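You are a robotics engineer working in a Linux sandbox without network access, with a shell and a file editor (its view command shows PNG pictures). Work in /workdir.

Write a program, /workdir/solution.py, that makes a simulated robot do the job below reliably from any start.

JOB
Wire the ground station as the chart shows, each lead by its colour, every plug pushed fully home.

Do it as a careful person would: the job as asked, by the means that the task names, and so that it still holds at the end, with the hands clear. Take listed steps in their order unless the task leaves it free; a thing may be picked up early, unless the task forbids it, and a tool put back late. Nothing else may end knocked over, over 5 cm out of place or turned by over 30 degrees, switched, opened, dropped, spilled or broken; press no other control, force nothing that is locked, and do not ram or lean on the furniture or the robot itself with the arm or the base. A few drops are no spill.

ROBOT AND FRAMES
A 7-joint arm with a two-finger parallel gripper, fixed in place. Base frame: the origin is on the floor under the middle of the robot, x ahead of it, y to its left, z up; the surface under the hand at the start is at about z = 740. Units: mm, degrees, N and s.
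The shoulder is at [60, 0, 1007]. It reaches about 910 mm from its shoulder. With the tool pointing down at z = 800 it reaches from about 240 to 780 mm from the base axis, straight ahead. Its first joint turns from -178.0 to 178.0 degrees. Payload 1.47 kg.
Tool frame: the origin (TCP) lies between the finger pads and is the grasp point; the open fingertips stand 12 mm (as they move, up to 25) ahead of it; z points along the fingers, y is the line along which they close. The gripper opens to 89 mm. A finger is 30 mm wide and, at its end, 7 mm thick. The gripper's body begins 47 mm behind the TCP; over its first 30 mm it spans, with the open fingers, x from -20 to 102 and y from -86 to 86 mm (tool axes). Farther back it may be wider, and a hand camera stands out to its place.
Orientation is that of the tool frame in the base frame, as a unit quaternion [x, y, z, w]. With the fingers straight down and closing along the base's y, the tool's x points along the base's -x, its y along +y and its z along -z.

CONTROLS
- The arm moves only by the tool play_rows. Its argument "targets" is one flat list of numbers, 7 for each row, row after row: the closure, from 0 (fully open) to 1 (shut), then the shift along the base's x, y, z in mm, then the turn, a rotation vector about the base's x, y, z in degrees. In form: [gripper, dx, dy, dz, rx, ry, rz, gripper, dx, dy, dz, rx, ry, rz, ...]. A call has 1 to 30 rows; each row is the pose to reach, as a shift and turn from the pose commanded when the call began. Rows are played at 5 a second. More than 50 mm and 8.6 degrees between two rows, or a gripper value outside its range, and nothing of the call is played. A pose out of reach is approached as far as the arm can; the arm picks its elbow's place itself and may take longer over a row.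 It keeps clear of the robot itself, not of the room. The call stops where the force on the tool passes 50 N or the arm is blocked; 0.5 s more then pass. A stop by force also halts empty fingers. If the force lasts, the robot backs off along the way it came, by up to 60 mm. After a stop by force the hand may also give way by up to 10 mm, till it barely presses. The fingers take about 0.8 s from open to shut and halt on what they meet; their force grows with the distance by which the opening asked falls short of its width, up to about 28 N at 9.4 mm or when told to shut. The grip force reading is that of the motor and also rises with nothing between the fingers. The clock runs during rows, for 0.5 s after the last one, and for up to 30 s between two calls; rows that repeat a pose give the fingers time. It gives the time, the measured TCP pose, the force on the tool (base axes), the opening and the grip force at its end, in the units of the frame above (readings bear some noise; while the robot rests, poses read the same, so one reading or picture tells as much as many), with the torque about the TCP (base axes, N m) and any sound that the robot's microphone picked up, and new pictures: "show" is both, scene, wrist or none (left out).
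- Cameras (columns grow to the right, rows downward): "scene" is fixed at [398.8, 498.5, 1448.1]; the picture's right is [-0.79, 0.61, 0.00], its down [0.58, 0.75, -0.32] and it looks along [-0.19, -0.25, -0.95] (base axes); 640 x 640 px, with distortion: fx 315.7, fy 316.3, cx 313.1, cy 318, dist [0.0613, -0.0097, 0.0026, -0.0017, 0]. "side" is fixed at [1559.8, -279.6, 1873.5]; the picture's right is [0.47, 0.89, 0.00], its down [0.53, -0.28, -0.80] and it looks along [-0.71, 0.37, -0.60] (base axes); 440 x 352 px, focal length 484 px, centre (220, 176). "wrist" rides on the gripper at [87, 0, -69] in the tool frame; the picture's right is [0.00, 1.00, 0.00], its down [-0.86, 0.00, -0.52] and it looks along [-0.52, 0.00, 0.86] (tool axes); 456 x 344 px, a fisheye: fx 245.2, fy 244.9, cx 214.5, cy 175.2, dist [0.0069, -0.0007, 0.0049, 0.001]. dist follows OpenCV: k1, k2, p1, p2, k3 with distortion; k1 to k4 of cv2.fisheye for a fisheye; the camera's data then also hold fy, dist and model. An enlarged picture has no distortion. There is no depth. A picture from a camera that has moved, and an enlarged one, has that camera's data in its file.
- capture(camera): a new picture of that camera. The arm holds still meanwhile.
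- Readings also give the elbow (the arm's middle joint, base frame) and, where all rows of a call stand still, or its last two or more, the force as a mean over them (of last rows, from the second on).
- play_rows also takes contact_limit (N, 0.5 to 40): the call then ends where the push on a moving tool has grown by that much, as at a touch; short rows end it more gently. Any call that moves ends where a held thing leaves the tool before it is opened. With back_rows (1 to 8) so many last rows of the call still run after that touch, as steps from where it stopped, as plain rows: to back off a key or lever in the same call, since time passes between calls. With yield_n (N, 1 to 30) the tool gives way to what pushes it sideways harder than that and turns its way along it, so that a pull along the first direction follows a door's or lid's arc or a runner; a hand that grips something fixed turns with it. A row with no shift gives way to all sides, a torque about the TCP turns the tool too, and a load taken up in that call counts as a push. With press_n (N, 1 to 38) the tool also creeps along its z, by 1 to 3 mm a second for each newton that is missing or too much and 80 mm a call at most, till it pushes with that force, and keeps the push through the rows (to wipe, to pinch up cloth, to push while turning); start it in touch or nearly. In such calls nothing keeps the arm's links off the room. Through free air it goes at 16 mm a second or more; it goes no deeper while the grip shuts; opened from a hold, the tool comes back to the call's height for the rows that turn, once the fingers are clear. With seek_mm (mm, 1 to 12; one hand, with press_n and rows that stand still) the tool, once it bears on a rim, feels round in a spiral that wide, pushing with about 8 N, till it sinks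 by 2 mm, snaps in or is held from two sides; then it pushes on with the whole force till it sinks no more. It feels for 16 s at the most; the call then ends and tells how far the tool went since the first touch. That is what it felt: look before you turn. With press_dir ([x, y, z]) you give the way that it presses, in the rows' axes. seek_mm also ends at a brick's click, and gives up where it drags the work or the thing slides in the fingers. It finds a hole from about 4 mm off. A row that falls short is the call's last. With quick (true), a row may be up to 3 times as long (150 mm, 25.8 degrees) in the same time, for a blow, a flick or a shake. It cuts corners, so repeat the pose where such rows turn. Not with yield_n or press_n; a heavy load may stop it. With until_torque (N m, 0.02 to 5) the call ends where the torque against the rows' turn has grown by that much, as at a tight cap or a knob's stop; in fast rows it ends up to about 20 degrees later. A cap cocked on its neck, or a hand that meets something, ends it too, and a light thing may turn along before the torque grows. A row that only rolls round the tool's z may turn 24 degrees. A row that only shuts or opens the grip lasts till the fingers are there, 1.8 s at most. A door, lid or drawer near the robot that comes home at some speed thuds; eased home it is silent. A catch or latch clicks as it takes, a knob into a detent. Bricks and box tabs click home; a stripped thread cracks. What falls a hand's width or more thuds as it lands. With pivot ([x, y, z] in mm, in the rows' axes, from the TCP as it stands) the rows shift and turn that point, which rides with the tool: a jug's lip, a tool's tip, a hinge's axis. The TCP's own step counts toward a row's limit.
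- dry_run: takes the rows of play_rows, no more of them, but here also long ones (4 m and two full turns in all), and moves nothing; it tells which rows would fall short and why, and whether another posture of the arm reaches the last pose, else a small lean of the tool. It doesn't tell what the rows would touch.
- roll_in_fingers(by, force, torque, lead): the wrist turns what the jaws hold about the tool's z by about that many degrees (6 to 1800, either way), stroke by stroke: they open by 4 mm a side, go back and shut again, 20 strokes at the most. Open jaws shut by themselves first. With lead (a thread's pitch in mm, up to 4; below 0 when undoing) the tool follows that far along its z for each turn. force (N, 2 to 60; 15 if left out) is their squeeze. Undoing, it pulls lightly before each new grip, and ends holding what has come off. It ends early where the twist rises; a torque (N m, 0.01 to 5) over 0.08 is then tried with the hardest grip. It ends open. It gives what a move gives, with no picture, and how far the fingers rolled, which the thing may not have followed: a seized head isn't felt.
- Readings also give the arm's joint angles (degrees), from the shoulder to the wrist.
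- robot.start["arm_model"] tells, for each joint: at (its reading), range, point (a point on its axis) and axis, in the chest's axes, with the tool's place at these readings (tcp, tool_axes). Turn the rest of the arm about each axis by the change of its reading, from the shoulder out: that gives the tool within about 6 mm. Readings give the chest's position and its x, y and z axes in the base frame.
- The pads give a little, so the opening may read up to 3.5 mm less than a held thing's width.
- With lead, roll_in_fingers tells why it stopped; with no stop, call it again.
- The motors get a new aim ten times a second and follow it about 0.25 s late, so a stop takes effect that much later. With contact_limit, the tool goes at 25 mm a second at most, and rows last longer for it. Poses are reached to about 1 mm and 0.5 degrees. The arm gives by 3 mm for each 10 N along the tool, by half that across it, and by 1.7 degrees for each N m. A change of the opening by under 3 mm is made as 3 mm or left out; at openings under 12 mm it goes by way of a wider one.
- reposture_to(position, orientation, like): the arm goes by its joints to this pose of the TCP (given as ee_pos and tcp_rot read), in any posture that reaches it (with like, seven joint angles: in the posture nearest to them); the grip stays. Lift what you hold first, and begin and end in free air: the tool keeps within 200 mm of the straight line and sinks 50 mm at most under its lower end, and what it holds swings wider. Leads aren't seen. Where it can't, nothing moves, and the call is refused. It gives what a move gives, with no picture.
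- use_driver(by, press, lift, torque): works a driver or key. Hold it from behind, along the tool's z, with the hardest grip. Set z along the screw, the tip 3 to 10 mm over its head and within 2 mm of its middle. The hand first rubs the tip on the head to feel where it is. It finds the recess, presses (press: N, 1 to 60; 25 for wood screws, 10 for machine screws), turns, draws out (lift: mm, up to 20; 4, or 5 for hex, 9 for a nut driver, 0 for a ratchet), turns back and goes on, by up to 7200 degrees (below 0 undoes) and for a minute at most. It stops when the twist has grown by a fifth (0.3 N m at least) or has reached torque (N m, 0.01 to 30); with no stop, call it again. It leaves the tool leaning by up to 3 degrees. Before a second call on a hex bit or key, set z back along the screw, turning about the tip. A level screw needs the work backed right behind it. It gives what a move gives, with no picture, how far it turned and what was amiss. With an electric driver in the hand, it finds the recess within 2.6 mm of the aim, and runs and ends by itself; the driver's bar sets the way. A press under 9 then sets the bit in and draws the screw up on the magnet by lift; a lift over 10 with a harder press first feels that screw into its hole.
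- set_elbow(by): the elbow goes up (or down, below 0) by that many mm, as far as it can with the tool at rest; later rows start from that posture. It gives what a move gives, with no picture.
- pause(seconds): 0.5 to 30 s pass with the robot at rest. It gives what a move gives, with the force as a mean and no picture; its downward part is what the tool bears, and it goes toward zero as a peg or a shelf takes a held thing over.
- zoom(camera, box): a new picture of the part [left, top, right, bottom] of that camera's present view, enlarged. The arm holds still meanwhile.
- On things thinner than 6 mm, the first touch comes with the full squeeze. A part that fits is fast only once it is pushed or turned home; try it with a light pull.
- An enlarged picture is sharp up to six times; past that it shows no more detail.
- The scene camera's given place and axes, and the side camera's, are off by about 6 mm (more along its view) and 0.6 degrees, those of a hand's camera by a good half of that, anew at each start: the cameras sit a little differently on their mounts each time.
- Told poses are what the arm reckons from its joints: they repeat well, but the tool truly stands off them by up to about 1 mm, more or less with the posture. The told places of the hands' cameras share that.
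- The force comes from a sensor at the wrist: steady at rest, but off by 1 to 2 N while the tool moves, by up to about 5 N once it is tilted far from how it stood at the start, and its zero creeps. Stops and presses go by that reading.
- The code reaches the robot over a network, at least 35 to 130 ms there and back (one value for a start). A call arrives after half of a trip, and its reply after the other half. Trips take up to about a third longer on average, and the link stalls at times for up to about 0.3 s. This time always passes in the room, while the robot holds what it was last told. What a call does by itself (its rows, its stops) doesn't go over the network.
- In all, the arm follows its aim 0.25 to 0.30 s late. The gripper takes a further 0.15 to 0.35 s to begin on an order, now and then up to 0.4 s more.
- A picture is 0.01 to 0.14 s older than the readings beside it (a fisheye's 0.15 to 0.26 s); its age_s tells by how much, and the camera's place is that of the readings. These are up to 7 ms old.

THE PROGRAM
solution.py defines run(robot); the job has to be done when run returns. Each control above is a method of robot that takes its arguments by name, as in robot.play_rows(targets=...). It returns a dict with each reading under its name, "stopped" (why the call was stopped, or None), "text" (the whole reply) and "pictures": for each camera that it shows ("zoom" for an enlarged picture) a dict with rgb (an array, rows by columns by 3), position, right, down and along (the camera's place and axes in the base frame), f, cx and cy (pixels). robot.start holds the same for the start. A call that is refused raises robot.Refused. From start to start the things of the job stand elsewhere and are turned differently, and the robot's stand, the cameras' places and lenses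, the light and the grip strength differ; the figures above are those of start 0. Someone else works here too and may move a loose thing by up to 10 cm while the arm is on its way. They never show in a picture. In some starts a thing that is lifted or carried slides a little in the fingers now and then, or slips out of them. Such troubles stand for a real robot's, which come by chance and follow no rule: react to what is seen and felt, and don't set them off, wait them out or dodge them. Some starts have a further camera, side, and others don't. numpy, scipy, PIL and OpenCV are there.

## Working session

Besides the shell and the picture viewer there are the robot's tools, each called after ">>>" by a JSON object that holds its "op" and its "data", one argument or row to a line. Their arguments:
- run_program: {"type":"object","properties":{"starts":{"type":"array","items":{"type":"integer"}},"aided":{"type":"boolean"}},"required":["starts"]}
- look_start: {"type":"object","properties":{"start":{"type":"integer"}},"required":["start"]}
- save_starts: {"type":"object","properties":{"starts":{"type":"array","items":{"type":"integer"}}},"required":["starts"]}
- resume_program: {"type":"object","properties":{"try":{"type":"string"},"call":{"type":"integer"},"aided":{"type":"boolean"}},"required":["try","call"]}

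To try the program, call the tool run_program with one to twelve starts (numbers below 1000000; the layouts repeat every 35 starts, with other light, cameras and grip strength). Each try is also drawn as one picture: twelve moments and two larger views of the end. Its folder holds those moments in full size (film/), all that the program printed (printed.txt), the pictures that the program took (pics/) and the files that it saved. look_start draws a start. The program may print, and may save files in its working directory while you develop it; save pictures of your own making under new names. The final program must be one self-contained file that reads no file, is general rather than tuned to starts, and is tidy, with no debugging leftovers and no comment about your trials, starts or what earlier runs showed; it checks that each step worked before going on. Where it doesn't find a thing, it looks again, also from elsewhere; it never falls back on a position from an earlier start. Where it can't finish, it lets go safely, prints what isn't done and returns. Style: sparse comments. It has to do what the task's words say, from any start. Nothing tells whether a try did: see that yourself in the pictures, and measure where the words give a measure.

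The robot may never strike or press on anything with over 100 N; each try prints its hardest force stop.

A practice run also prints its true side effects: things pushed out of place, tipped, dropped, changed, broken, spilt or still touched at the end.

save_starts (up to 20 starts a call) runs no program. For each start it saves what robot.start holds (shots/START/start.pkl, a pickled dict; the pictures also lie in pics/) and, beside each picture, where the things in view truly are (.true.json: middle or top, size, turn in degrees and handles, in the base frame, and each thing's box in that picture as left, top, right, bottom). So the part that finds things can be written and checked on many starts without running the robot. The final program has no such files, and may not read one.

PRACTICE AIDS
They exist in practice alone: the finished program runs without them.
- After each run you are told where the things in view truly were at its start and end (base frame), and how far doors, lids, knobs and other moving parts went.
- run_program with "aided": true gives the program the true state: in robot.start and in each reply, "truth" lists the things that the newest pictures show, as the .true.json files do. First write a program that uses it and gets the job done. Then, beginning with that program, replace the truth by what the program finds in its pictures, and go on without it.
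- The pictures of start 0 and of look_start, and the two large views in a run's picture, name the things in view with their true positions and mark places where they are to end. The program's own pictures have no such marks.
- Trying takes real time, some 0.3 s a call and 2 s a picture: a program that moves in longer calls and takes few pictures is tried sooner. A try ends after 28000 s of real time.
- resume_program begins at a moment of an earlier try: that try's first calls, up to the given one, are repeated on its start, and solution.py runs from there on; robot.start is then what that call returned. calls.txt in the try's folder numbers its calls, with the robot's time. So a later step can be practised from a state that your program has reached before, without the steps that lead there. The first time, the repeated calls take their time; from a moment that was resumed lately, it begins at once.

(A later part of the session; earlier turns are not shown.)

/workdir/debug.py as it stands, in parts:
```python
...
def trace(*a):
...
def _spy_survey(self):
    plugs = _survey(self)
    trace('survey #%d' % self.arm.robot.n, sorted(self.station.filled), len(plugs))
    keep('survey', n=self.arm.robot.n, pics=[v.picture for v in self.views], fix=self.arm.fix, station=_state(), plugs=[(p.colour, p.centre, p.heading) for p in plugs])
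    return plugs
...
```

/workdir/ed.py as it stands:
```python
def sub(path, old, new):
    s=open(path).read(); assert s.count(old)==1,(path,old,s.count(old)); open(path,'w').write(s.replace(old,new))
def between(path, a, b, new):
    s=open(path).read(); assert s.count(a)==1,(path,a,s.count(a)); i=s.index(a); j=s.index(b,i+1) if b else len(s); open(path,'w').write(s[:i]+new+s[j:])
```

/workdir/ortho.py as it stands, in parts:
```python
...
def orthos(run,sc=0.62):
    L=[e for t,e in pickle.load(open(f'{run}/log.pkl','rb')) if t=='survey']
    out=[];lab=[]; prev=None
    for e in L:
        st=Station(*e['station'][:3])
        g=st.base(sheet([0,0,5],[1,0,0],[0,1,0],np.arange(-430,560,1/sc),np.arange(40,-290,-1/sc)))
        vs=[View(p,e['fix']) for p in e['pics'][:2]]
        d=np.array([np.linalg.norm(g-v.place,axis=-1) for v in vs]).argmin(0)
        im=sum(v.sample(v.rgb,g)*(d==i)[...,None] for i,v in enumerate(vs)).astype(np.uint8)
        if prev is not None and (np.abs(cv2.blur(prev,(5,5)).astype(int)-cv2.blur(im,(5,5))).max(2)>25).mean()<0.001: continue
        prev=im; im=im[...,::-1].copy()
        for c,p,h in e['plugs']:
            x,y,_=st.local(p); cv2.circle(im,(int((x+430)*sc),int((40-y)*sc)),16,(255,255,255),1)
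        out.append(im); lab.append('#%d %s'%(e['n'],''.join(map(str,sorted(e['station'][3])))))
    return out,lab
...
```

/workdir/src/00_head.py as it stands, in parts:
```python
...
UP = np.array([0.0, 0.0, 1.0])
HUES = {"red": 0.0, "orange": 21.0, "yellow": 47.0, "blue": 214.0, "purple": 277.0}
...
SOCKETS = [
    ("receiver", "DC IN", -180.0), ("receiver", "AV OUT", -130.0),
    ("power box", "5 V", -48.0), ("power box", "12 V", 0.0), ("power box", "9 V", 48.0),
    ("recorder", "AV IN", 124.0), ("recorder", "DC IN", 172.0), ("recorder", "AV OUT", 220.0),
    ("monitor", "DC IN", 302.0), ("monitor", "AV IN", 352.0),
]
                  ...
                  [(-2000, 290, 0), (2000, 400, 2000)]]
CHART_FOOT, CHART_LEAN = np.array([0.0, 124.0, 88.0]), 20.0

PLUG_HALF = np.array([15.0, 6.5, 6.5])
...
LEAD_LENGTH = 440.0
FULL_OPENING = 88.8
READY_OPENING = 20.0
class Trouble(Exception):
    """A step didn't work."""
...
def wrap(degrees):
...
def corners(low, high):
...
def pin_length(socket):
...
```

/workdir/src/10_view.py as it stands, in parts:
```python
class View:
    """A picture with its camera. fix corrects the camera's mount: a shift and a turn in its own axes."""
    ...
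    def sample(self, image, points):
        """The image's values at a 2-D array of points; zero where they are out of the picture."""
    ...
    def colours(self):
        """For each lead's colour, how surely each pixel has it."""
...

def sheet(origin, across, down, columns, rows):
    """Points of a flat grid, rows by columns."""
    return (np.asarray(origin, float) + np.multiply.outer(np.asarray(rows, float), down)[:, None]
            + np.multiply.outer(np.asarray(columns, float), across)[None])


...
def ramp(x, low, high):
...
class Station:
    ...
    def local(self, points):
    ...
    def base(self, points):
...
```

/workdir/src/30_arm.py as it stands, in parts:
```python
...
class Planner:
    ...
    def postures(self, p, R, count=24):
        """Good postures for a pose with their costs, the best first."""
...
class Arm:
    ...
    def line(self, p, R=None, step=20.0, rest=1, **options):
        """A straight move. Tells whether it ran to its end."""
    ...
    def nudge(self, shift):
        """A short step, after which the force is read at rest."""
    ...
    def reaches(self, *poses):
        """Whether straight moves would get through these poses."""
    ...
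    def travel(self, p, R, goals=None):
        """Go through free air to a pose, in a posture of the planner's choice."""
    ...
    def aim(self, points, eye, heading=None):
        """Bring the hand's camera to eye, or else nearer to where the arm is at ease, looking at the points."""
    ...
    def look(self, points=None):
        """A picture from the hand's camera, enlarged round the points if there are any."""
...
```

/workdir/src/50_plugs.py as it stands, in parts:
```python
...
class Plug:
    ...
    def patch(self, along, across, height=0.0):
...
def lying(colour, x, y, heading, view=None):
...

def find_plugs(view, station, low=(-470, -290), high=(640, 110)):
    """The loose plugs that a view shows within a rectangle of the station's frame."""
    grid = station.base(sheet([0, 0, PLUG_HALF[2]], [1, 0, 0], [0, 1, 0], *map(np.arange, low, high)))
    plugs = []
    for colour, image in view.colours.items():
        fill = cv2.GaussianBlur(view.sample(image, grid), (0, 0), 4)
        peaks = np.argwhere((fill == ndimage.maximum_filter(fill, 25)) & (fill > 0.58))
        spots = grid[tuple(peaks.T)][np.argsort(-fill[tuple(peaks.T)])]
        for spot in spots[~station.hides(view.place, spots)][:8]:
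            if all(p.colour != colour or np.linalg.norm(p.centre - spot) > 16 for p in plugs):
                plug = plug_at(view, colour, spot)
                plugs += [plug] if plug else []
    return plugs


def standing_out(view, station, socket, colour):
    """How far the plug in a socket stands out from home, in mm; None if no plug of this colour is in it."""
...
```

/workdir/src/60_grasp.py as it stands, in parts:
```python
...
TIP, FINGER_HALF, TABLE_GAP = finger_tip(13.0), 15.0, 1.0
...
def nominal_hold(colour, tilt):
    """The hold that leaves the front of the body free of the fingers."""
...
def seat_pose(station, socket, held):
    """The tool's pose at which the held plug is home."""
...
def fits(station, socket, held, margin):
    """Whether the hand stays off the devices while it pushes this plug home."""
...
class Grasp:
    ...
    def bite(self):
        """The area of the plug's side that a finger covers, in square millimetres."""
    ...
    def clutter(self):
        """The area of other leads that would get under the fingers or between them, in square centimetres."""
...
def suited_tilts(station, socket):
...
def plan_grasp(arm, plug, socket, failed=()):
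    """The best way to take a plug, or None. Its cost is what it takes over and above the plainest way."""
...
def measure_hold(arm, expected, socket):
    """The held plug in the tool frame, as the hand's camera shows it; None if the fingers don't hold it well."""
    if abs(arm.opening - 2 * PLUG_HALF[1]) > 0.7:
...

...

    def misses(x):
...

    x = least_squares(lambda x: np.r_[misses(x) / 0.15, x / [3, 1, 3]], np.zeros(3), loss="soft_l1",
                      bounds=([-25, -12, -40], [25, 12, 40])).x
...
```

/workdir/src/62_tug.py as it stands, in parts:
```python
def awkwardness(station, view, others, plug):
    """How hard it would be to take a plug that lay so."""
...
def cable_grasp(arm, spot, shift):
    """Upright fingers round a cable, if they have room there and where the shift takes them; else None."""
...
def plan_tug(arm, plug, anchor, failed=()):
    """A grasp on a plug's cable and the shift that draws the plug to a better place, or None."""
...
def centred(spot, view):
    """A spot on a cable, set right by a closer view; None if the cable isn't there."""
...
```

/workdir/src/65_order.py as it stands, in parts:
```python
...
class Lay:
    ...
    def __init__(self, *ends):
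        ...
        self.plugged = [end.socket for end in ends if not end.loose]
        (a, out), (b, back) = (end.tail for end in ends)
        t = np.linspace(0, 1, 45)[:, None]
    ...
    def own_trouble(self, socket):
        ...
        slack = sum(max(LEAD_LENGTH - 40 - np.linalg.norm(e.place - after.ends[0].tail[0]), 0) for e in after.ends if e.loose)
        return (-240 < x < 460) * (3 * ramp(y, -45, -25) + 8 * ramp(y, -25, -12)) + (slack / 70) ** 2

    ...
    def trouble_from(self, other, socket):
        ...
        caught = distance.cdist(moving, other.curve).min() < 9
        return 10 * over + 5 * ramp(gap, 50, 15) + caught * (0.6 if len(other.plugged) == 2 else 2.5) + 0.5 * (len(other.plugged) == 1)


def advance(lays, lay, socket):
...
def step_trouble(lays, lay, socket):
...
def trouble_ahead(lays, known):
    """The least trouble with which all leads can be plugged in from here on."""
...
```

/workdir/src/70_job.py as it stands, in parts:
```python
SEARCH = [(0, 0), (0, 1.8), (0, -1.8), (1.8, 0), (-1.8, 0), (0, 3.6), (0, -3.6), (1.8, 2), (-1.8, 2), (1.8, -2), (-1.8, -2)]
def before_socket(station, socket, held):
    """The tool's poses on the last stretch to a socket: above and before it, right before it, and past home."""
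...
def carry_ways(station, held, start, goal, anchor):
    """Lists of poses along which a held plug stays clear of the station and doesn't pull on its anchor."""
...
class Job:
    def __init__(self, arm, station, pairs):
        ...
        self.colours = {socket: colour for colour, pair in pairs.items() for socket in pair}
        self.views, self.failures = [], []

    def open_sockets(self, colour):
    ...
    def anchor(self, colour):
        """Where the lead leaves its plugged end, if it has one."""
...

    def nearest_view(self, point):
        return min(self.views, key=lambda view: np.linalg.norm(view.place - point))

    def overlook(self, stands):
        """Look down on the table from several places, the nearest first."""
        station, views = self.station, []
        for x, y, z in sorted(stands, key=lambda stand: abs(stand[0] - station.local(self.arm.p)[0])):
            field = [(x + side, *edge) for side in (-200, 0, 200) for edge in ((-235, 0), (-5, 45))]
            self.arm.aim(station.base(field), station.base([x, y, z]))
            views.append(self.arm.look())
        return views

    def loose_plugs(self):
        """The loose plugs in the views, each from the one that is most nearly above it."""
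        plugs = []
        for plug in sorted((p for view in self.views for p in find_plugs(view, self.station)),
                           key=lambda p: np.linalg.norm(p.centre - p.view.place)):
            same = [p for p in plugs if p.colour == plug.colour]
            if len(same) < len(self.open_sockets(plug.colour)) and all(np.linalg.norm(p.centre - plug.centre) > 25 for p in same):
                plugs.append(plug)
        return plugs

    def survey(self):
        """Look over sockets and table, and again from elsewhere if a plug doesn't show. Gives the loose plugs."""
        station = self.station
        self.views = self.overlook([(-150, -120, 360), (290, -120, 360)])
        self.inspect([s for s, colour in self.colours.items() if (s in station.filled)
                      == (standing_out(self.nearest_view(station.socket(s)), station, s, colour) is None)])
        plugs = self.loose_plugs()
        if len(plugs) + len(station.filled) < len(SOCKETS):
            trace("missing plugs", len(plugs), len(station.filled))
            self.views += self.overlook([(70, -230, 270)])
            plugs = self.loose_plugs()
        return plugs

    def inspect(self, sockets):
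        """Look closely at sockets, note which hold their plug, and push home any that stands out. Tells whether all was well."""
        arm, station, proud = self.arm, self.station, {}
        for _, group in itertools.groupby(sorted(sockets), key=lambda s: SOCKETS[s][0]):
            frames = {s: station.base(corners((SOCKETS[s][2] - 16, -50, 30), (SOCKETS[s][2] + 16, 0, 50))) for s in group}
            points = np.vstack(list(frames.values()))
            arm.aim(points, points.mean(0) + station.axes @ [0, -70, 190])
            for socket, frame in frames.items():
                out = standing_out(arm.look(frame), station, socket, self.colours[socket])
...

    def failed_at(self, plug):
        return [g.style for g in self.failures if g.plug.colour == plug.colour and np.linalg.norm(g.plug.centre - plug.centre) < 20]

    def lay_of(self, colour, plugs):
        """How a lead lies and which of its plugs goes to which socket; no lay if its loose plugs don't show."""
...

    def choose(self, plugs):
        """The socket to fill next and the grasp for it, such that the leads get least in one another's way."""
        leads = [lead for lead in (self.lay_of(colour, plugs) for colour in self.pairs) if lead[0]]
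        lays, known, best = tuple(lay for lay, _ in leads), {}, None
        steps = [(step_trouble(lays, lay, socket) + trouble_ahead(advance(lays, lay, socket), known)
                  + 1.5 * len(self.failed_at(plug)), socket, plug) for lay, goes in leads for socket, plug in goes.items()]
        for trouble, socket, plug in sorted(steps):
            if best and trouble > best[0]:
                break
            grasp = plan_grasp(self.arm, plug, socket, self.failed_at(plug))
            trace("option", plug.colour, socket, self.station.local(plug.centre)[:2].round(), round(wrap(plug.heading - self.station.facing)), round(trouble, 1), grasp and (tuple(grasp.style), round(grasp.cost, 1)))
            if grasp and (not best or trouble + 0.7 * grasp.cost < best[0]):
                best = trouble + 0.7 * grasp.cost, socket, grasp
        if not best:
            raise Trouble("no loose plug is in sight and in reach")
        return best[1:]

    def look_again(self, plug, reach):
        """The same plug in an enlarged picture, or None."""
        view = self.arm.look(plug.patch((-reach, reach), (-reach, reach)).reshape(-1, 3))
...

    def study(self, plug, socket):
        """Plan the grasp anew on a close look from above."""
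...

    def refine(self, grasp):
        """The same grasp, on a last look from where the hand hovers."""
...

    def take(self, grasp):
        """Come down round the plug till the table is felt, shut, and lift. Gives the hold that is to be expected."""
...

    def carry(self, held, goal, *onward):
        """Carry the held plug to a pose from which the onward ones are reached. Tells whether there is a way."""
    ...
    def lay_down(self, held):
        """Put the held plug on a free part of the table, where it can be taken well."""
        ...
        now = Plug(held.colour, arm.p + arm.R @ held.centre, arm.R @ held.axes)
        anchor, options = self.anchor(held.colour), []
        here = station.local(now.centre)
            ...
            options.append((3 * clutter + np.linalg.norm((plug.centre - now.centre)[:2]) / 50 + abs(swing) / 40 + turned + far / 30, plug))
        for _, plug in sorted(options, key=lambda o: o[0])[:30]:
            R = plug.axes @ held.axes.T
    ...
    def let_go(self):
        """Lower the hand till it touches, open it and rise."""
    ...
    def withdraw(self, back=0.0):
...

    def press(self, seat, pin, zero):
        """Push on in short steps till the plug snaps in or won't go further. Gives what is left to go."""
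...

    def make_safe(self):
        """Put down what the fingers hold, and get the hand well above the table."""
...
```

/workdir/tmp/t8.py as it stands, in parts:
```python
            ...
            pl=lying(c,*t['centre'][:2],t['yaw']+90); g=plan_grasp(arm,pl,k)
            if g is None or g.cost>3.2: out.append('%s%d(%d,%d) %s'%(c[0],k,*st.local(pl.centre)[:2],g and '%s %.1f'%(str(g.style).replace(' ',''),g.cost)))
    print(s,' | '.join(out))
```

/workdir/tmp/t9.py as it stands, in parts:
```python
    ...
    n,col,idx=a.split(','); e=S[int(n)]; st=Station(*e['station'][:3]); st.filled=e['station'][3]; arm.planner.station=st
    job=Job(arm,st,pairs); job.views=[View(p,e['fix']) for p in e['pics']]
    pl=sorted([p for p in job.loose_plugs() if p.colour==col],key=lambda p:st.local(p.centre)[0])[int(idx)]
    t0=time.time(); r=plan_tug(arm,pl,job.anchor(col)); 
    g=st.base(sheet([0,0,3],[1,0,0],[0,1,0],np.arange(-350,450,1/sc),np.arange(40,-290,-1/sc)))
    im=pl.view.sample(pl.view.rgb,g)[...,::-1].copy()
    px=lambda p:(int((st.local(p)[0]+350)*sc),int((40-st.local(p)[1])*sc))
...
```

```bash
cd /workdir && python3 - <<'E'
from ed import *
p='src/10_view.py'
sub(p,'''def sheet(origin''','''class Overview(View):
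    """The leads on the table as seen from above, pieced together from the sharpest views."""

    def __init__(self, station, views):
        self.station = station
        grid = station.base(sheet([0, 0, 3], [1, 0, 0], [0, 1, 0], *map(np.arange, *FIELD)))
        sharpest, images = np.zeros(grid.shape[:2]), np.zeros((*grid.shape[:2], len(HUES)), np.float32)
        for view in views:
            *colours, inside = view.sample(np.dstack([*view.colours.values(), np.ones_like(view.coloured)]), grid).transpose(2, 0, 1)
            sharpness = (inside > 0.99) * view.focal[0] / np.linalg.norm(grid - view.place, axis=-1)
            images[sharpness > sharpest] = np.dstack(colours)[sharpness > sharpest]
            sharpest = np.maximum(sharpest, sharpness)
        self.colours = dict(zip(HUES, images.transpose(2, 0, 1).copy()))

    def project(self, points):
        return self.station.local(points)[..., :2] - FIELD[0]


def sheet(origin''')
sub('src/00_head.py',"CHART_FOOT, CHART_LEAN","FIELD = (-480, -300), (660, 110)\nCHART_FOOT, CHART_LEAN")
sub('src/50_plugs.py',"low=(-470, -290), high=(640, 110)","low=FIELD[0], high=FIELD[1]")
sub('src/60_grasp.py',"misses(x) / 0.15","misses(x) / 0.22")

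p='src/65_order.py'
sub(p,"(-240 < x < 460) * (3 * ramp(y, -45, -25) + 8 * ramp(y, -25, -12))","(-240 < x < 460) * (4 * ramp(y, -55, -30) + 5 * ramp(y, -30, -15))")
sub(p,"""        return 10 * over + 5 * ramp(gap, 50, 15) + caught * (0.6 if len(other.plugged) == 2 else 2.5) + 0.5 * (len(other.plugged) == 1)
""","""        hooked = 0.4 + 4 * bool(self.plugged) * ramp(abs(self.middle - other.middle), 130, 400)
        half_done = len(other.plugged) == 1
        return 9 * over + 4 * ramp(gap, 45, 12) + caught * (hooked + 2 * half_done) + 0.5 * half_done
""")
sub(p,"""        (a, out), (b, back) =""","""        self.middle = np.mean([SOCKETS[end.socket][2] for end in ends])
        (a, out), (b, back) =""")

p='src/70_job.py'
sub(p,"self.views, self.failures = [], []","self.overview, self.failures, self.pops = None, [], {}")
between(p,"    def nearest_view(self","    def failed_at(self",'''    def overlook(self, stands):
        """Look down on the table from several places, the nearest first. Gives the wide views and the enlarged ones."""
        arm, station, wide, enlarged = self.arm, self.station, [], []
        for x, y, z in sorted(stands, key=lambda stand: abs(stand[0] - station.local(arm.p)[0])):
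            field = [(x + side, *edge) for side in (-200, 0, 200) for edge in ((-235, 0), (-5, 45))]
            arm.aim(station.base(field), station.base([x, y, z]))
            wide.append(arm.look())
            enlarged += [arm.look(station.base(corners((x, -245, 0), (x + side, 0, 0)))) for side in (-240, 240)]
        return wide, enlarged

    def add_plugs(self, plugs, views):
        """Add the loose plugs in the views that aren't known yet, each from the view that is most nearly above it."""
        for plug in sorted((p for view in views for p in find_plugs(view, self.station)),
                           key=lambda p: np.linalg.norm(p.centre - p.view.place)):
            same = [p for p in plugs if p.colour == plug.colour]
            if len(same) < len(self.open_sockets(plug.colour)) and all(np.linalg.norm(p.centre - plug.centre) > 25 for p in same):
                plugs.append(replace(plug, view=self.overview))
        return len(plugs) + len(self.station.filled) == len(SOCKETS)

    def survey(self):
        """Look over sockets and table, and again from elsewhere if a plug doesn't show. Gives the loose plugs."""
        station, plugs = self.station, []
        wide, enlarged = self.overlook([(-150, -120, 360), (290, -120, 360)])
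        self.overview = Overview(station, wide + enlarged)
        self.views = wide + enlarged
        nearest = {s: min(wide, key=lambda view: np.linalg.norm(view.place - station.socket(s))) for s in self.colours}
        self.inspect([s for s, view in nearest.items()
                      if (s in station.filled) == (standing_out(view, station, s, self.colours[s]) is None)])
        if not (self.add_plugs(plugs, wide) or self.add_plugs(plugs, enlarged)):
            trace("missing plugs", len(plugs), len(station.filled))
            self.add_plugs(plugs, sum(self.overlook([(70, -230, 270)]), []))
        return plugs

    def inspect(self, sockets):
        """Look closely at sockets and note which hold their plug. One that may not be fully home is pushed home."""
        arm, station, doubtful = self.arm, self.station, {}
        for _, group in itertools.groupby(sorted(sockets), key=lambda s: SOCKETS[s][0]):
            frames = {s: station.base(corners((SOCKETS[s][2] - 16, -50, 30), (SOCKETS[s][2] + 16, 0, 50))) for s in group}
            points = np.vstack(list(frames.values()))
            arm.aim(points, points.mean(0) + station.axes @ [0, -70, 190])
            for socket, frame in frames.items():
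                out = standing_out(arm.look(frame), station, socket, self.colours[socket])
                trace("inspect", socket, out)
                station.filled.discard(socket)
                if out is not None:
                    station.filled.add(socket)
                    if out > 4 or self.pops.get(socket) != arm.sounds["pop"]:
                        doubtful[socket] = max(out, 0)
        for socket, out in doubtful.items():
            self.reseat(socket, out)
        return not doubtful and station.filled >= set(sockets)

''')
sub(p,"""        return [g.style for g in self.failures if g.plug.colour == plug.colour and np.linalg.norm(g.plug.centre - plug.centre) < 20]
""",'''        """The grasps that were tried in vain on a plug that lies here."""
        return [grasp for old, grasp in self.failures if old.colour == plug.colour and np.linalg.norm(old.centre - plug.centre) < 20]
''')
between(p,"    def choose(self","    def look_again",'''    def choose(self, plugs):
        """The socket to fill next and its plug, such that the leads get least in one another's way."""
        leads = [lead for lead in (self.lay_of(colour, plugs) for colour in self.pairs) if lead[0]]
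        lays, known, best = tuple(lay for lay, _ in leads), {}, None
        steps = [(step_trouble(lays, lay, socket) + trouble_ahead(advance(lays, lay, socket), known)
                  + len(self.failed_at(plug)) ** 2 / 2, socket, plug) for lay, goes in leads for socket, plug in goes.items()]
        for trouble, socket, plug in sorted(steps):
            if best and trouble > best[0]:
                break
            grasp = plan_grasp(self.arm, plug, socket)
            trace("option", plug.colour, socket, self.station.local(plug.centre)[:2].round(), round(wrap(plug.heading - self.station.facing)), round(trouble, 1), grasp and (tuple(grasp.style), round(grasp.cost, 1)))
            trouble += min(grasp.cost if grasp else np.inf, 10) * (0.15 if len(self.open_sockets(plug.colour)) == 1 else 0.5)
            if not best or trouble < best[0]:
                best = trouble, socket, plug
        if not best:
            raise Trouble("no loose plug is in sight")
        return best[1:]

''')
between(p,"    def study(self","    def refine(self",'''    def study(self, plug):
        """The plug as a close look from above shows it."""
        station = self.station
        x, y, _ = station.local(plug.centre)
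        for eye in ([x, min(y, -75), 240], [x + 50, y - 90, 220], [x - 50, y - 90, 220]):
            self.arm.aim(plug.patch((-55, 55), (-55, 55)).reshape(-1, 3), station.base(eye), plug.heading)
            seen = self.look_again(plug, 65)
            if seen:
                return seen
        raise Trouble(f"the {plug.colour} plug is no longer there")

    def hover(self, grasp, onward=()):
        """Go over a grasp in a posture from which the arm gets down to it and, if it can, to the onward poses."""
        arm = self.arm
        goals, costs = arm.planner.postures(grasp.hover, grasp.R)
        ahead = [(grasp.p - 3 * grasp.up, grasp.R), (grasp.hover, grasp.R)]
        if onward:
            ends, strains = arm.planner.postures(*onward[-1])
            costs = costs + (strains + np.linalg.norm(goals[:, None] - ends, axis=-1) / 35).min(1, initial=20)
        goals, costs = goals[np.argsort(costs)], np.sort(costs)
        for attempt in range(4):
            arm.travel(grasp.hover, grasp.R, (goals, costs))
            if arm.reaches(*ahead, *onward):
                return
            trace("hover posture won't do", attempt)
            others = np.abs(goals - arm.q).max(1) > 40
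            if not others.any():
                break
            goals, costs = goals[others], costs[others]
        if not arm.reaches(*ahead):
            raise Trouble(f"the arm doesn't reach the {grasp.plug.colour} lead")

''')
between(p,"    def take(self","    def carry(self",'''    def close_on(self, grasp, gap, widths):
        """Come down till the table is felt, rise by gap and shut on something within widths. Gives how high the hand stayed."""
        arm, up = self.arm, grasp.up
        arm.closure = 1 - grasp.opening / FULL_OPENING
        arm.line(grasp.p + 48 * up, grasp.R)
        arm.line(grasp.p + 18 * up, grasp.R, contact_limit=4)
        if not arm.stopped:
            arm.line(grasp.p - (0 if grasp.style.rise else 4) * up, grasp.R, step=2.0, contact_limit=3)
        high = (arm.p - grasp.p) @ up + TABLE_GAP * bool(arm.stopped)
        trace("touch", round(high, 2))
        if high + grasp.style.rise > 7:
            raise Trouble("something is in the way of the fingers")
        if arm.stopped and not grasp.sink:
            arm.line(arm.p + gap * up, grasp.R)
        arm.closure = 1.0
        arm.line(arm.p - max(grasp.sink - TABLE_GAP, 0) * up, rest=6)
        trace("opening", arm.opening)
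        if not widths[0] < arm.opening < widths[1]:
            raise Trouble("the fingers didn't shut on what they were to take")
        return high

    def take(self, grasp):
        """Take a plug and lift it. Gives the hold that is to be expected."""
        arm, style = self.arm, grasp.style
        high = self.close_on(grasp, TABLE_GAP, (9 if style.rough else 12.2, 15.8 if abs(style.roll) > 8 else 13.7))
        if not arm.line(arm.p + 45 * grasp.up, contact_limit=7 if style.roll else 5):
            raise Trouble("the plug didn't come up")
        return replace(grasp.held, centre=grasp.held.centre - high * nominal_hold("", style.tilt).axes[:, 2])

    def tug(self, grasp, shift):
        """Take a lead by its cable and draw its plug to a better place."""
        arm, spot = self.arm, grasp.plug
        frame = spot.patch((-45, 45), (-45, 45)).reshape(-1, 3)
        arm.aim(frame, spot.centre + 230 * UP, spot.heading)
        spot = centred(spot, arm.look(frame))
        grasp = spot and cable_grasp(arm, spot, shift)
        trace("tug spot", grasp and (self.station.local(spot.centre), round(grasp.clutter(), 2)))
        if not grasp or grasp.clutter() > 0.9:
            raise Trouble("the cable can't be taken there")
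        self.hover(grasp, [(grasp.p + 14 * UP + shift, grasp.R)])
        self.close_on(grasp, 0.0, (0.3, 5.5))
        if arm.line(arm.p + 14 * UP, contact_limit=6):
            arm.line(arm.p + shift, contact_limit=4)
        trace("tug ended", arm.stopped, arm.opening)
        self.let_go()

''')
between(p,"        anchor, options = self.anchor(held.colour), []","        for _, plug in sorted(options",'''        anchor, others, options = self.anchor(held.colour), self.overview.others(held.colour), []
        here = station.local(now.centre)
        for x, y, swing in itertools.product(here[0] + np.arange(-150, 151, 15), range(-195, -80, 10), (0, 25, -25)):
            plug = lying(held.colour, *station.base([x, y, 0])[:2], now.heading + swing)
            if anchor is None or np.linalg.norm(plug.centre - anchor) < LEAD_LENGTH - 20:
                way = np.linalg.norm((plug.centre - now.centre)[:2]) / 60 + abs(swing) / 40
                turned = abs(wrap(plug.heading - station.facing)) / 60
                options.append((awkwardness(station, self.overview, others, plug) + way + turned, plug))
''')
between(p,"    def press(self","    def make_safe",'''    def press(self, seat, pin, zero, snaps):
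        """Push on in short steps till the plug snaps in or won't go further. Gives what is left to go."""
        arm, axes = self.arm, self.station.axes
        for _ in range(25):
            force, left = (arm.force - zero) @ axes, (seat - arm.p) @ axes[:, 1]
            entered = left < pin - 2.5
            trace("push", "left %.1f" % left, force, (arm.p - seat) @ axes)
            if arm.sounds["snap"] > snaps:
                arm.nudge(axes[:, 1])
                break
            if left < -5 or -force[1] > (46 if entered else 9):
                break
            arm.nudge(axes @ [0.06 * force[0], 3.0 if entered else 2.0, 0.06 * force[2]])
        return left

    def push_home(self, socket, held):
        """Feel for the socket's hole and push the held plug in. Tells whether it snapped home."""
        arm, station = self.arm, self.station
        seat, R = seat_pose(station, socket, held)
        pin, snaps = pin_length(socket), arm.sounds["snap"]
        clear = before_socket(station, socket, held)
        arm.line(*clear[1], step=10, rest=0, contact_limit=6)
        for right, up in SEARCH:
            start = seat + station.axes @ [right, -pin - 3, up]
            arm.line(start, R, step=5, rest=3)
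            zero = arm.force
            arm.line(start + 8 * station.inward, R, step=1.5, rest=0, contact_limit=4)
            left = self.press(seat, pin, zero, snaps)
            trace("tried", right, up, "left %.1f" % left, "force %.0f" % np.linalg.norm(arm.force - zero), arm.sounds["snap"] - snaps, (arm.p - seat) @ station.axes)
            if left < pin - 2.5 or arm.opening < PLUG_HALF[1]:
                break
        arm.nudge(0.3 * (arm.force - zero))
        if arm.sounds["snap"] > snaps:
            return True
        arm.line(arm.p - (pin + 10 - left) * station.inward, step=3)
        arm.line(*clear[0])
        return False

    def reseat(self, socket, out):
        """Take hold of a plug in its socket and push it home."""
        arm, station = self.arm, self.station
        seat, R = seat_pose(station, socket, nominal_hold("", suited_tilts(station, socket)[0]))
        grip = seat - out * station.inward
        arm.grip(READY_OPENING + 2)
        arm.travel(grip + station.axes @ [0, -25, 60], R)
        if arm.line(grip + station.axes @ [0, -7, 22], R) and arm.line(grip, R, step=4, rest=3, contact_limit=4):
            zero = arm.force
            arm.grip(0)
            left = self.press(seat, np.inf, zero, arm.sounds["snap"])
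            trace("reseat", socket, left, arm.force - zero)
            arm.nudge(0.3 * (arm.force - zero))
            self.pops[socket] = arm.sounds["pop"]
        self.withdraw(25)

    def connect(self, socket, grasp):
        """Take a plug and plug it in, or at least lay it where that can be done."""
        arm, station, onward = self.arm, self.station, []
        if not grasp.style.rough and fits(station, socket, grasp.held, 1.5):
            last = before_socket(station, socket, grasp.held)
            onward = next(carry_ways(station, grasp.held, (grasp.hover, grasp.R), last[0], None), []) + last
        self.hover(grasp, onward)
        expected = self.take(self.refine(grasp))
        held = onward and measure_hold(arm, expected, socket)
        if held and fits(station, socket, held, 1.5) and self.carry(held, *before_socket(station, socket, held)):
            held = measure_hold(arm, expected, socket)
            if held and fits(station, socket, held, 1.5) and self.push_home(socket, held):
                station.filled.add(socket)
                self.pops[socket] = arm.sounds["pop"]
                return self.withdraw(25)
        if arm.opening < 3:
            raise Trouble(f"the {grasp.plug.colour} plug slipped out")
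        self.lay_down(held or expected)

    def work_on(self, socket, sighted):
        """One try at a plug: by its body where that promises well, else by its cable."""
        failed = self.failed_at(sighted)
        self.failures.append((sighted, None))
        plug = self.study(sighted)
        grasp = plan_grasp(self.arm, plug, socket, [g.style for g in failed if g and g.style.tilt + g.style.shift != 4.5])
        trace("close", (plug.centre - sighted.centre) @ plug.axes, grasp and (tuple(grasp.style), round(grasp.cost, 1), "clutter", round(grasp.clutter(), 2), "bite", int(grasp.bite())))
        cost = grasp.cost + len(failed) if grasp else np.inf
        if cost > 4.5:
            tug = plan_tug(self.arm, sighted, self.anchor(plug.colour), [g.plug.centre for g in failed if g])
            trace("tug plan", tug and (round(tug[0].cost, 1), self.station.local(tug[0].plug.centre)[:2], (tug[1] @ self.station.axes)[:2], self.station.local(tug[0].after.centre)[:2]))
            if tug and 3 + 0.45 * tug[0].cost < cost:
                self.failures[-1] = sighted, tug[0]
                return self.tug(*tug)
        if not grasp:
            raise Trouble(f"the {plug.colour} plug is out of reach")
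        self.failures[-1] = sighted, grasp
        self.connect(socket, grasp)

    def wire(self):
        """Tells whether all plugs were seen to be home."""
        for _ in range(30):
            try:
                if len(self.station.filled) < len(SOCKETS):
                    socket, plug = self.choose(self.survey())
                    trace("=== next", plug.colour, socket)
                    self.work_on(socket, plug)
                elif self.inspect(range(len(SOCKETS))):
                    return True
            except Trouble as trouble:
                trace("TROUBLE", trouble)
                self.make_safe()
        return False

''')
E
sed -i "s/pics=\[v.picture for v in self.views\]/pics=[v.picture for v in self.views]/" debug.py
python3 - <<'E'
from ed import *
sub('ortho.py',"""        d=np.array([np.linalg.norm(g-v.place,axis=-1) for v in vs]).argmin(0)""","""        d=np.array([np.linalg.norm(g-v.place,axis=-1) for v in vs]).argmin(0)""")
sub('tmp/t9.py',"job.views=[View(p,e['fix']) for p in e['pics']]","views=[View(p,e['fix']) for p in e['pics']]; t0=time.time(); job.overview=Overview(st,views); print(time.time()-t0); plugs=[]; job.add_plugs(plugs,views[:2])")
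sub('tmp/t9.py',"job.loose_plugs()","plugs")
sub('tmp/t9.py',"im=pl.view.sample(pl.view.rgb,g)[...,::-1].copy()","pal=np.array([(0,0,255),(0,140,255),(0,255,255),(255,80,0),(200,0,160)]); im=sum(pl.view.sample(m,g)[...,None]*c for m,c in zip(pl.view.colours.values(),pal)).clip(0,255).astype(np.uint8)")
E
./build.sh debug.py; python3 tmp/t9.py runs/012_start4 133,orange,0 242,orange,0 279,orange,0; python3 tmp/t7.py | head -12; sed -i 's/g.cost>3.2/g.cost>3.9/; s/str(g.style)/str(tuple(g.style))/' tmp/t8.py; python3 tmp/t8.py | awk 'NF>1' | tail -n +11
```

```text
1644 solution.py
0.2679891586303711
0.296097993850708
0.2040863037109375
0 16.4 rL0 rR3 yR0 yL0 pR1 pL7 oL1 oR0 bR2 bL2 0.2s
1 17.3 pR3 pL1 rL0 rR1 yL0 yR3 oL3 oR2 bR3 bL2 0.3s
2 20.3 yL0 yR0 oL3 oR1 pR1 pL5 bR1 bL1 rR8 rL1 0.2s
3 34.4 pR7 pL1 yL2 yR5 bR6 bL0 rL0 rR2 oL6 oR5 0.2s
4 21.8 pR0 pL0 rL0 rR1 oL5 oR5 bR1 bL1 yR7 yL2 0.2s
5 29.0 oR0 oL0 pR0 pL1 yL7 yR8 bR6 bL1 rL0 rR5 0.2s
6 19.2 pR1 pL0 yL2 yR4 bR1 bL0 rL0 rR1 oL5 oR5 0.2s
7 25.7 yL0 yR0 bR0 pR6 pL10 rL1 rR2 bL1 oL3 oR2 0.2s
8 28.1 bL2 bR0 yL0 yR0 rL1 rR1 oL6 oR2 pR3 pL12 0.2s
9 14.7 pR0 pL0 yL0 yR3 bR1 bL0 rL0 rR1 oL5 oR4 0.2s
10 20.0 pR0 pL2 yL0 yR3 rL0 rR1 oL4 oR6 bR4 bL2 0.3s
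11 24.0 pR3 oR2 oL0 pL0 bR6 bL0 yR6 yL2 rL0 rR4 0.2s
3 y1(-13,-42) (0,-14,0,0,0) 5.3 | y5(476,-17) (0,8,-12,0,0) 4.7 | p9(223,-20) (10,20,0,-8,0) 6.0
4 o4(-82,-30) (10,14,180,0,0) 6.1
5 y1(-16,-24) (10,-20,0,0,0) 7.3
7 p7(-217,-27) (10,0,180,12,0) 5.0 | p9(272,-36) (10,14,0,0,0) 4.7
10 o4(-68,-44) (47,-8,-24,0,0) 4.1 | o8(417,-29) (0,26,0,0,0) 7.1
11 p9(308,-34) (37,14,12,0,0) 5.9
16 p7(-105,-35) (0,-14,0,0,0) 5.4 | p9(385,-33) (0,26,0,0,0) 6.8
19 o4(-113,-33) (0,-14,0,0,0) 5.4
20 o4(-73,-49) (10,8,180,0,0) 4.6
22 r3(178,-42) (0,14,0,0,0) 4.9
27 o4(-176,-25) (0,-20,0,0,0) 6.7 | o8(310,-28) (0,26,0,0,0) 7.3 | b2(-88,-39) (10,14,180,0,0) 5.4
31 o4(-46,-31) (0,20,180,0,0) 6.8 | o8(440,-24) (28,26,12,12,0) 10.1
32 o8(418,-31) (0,26,0,0,0) 6.8
34 b6(370,-10) None | p9(207,-22) (0,-20,180,0,0) 6.0
```

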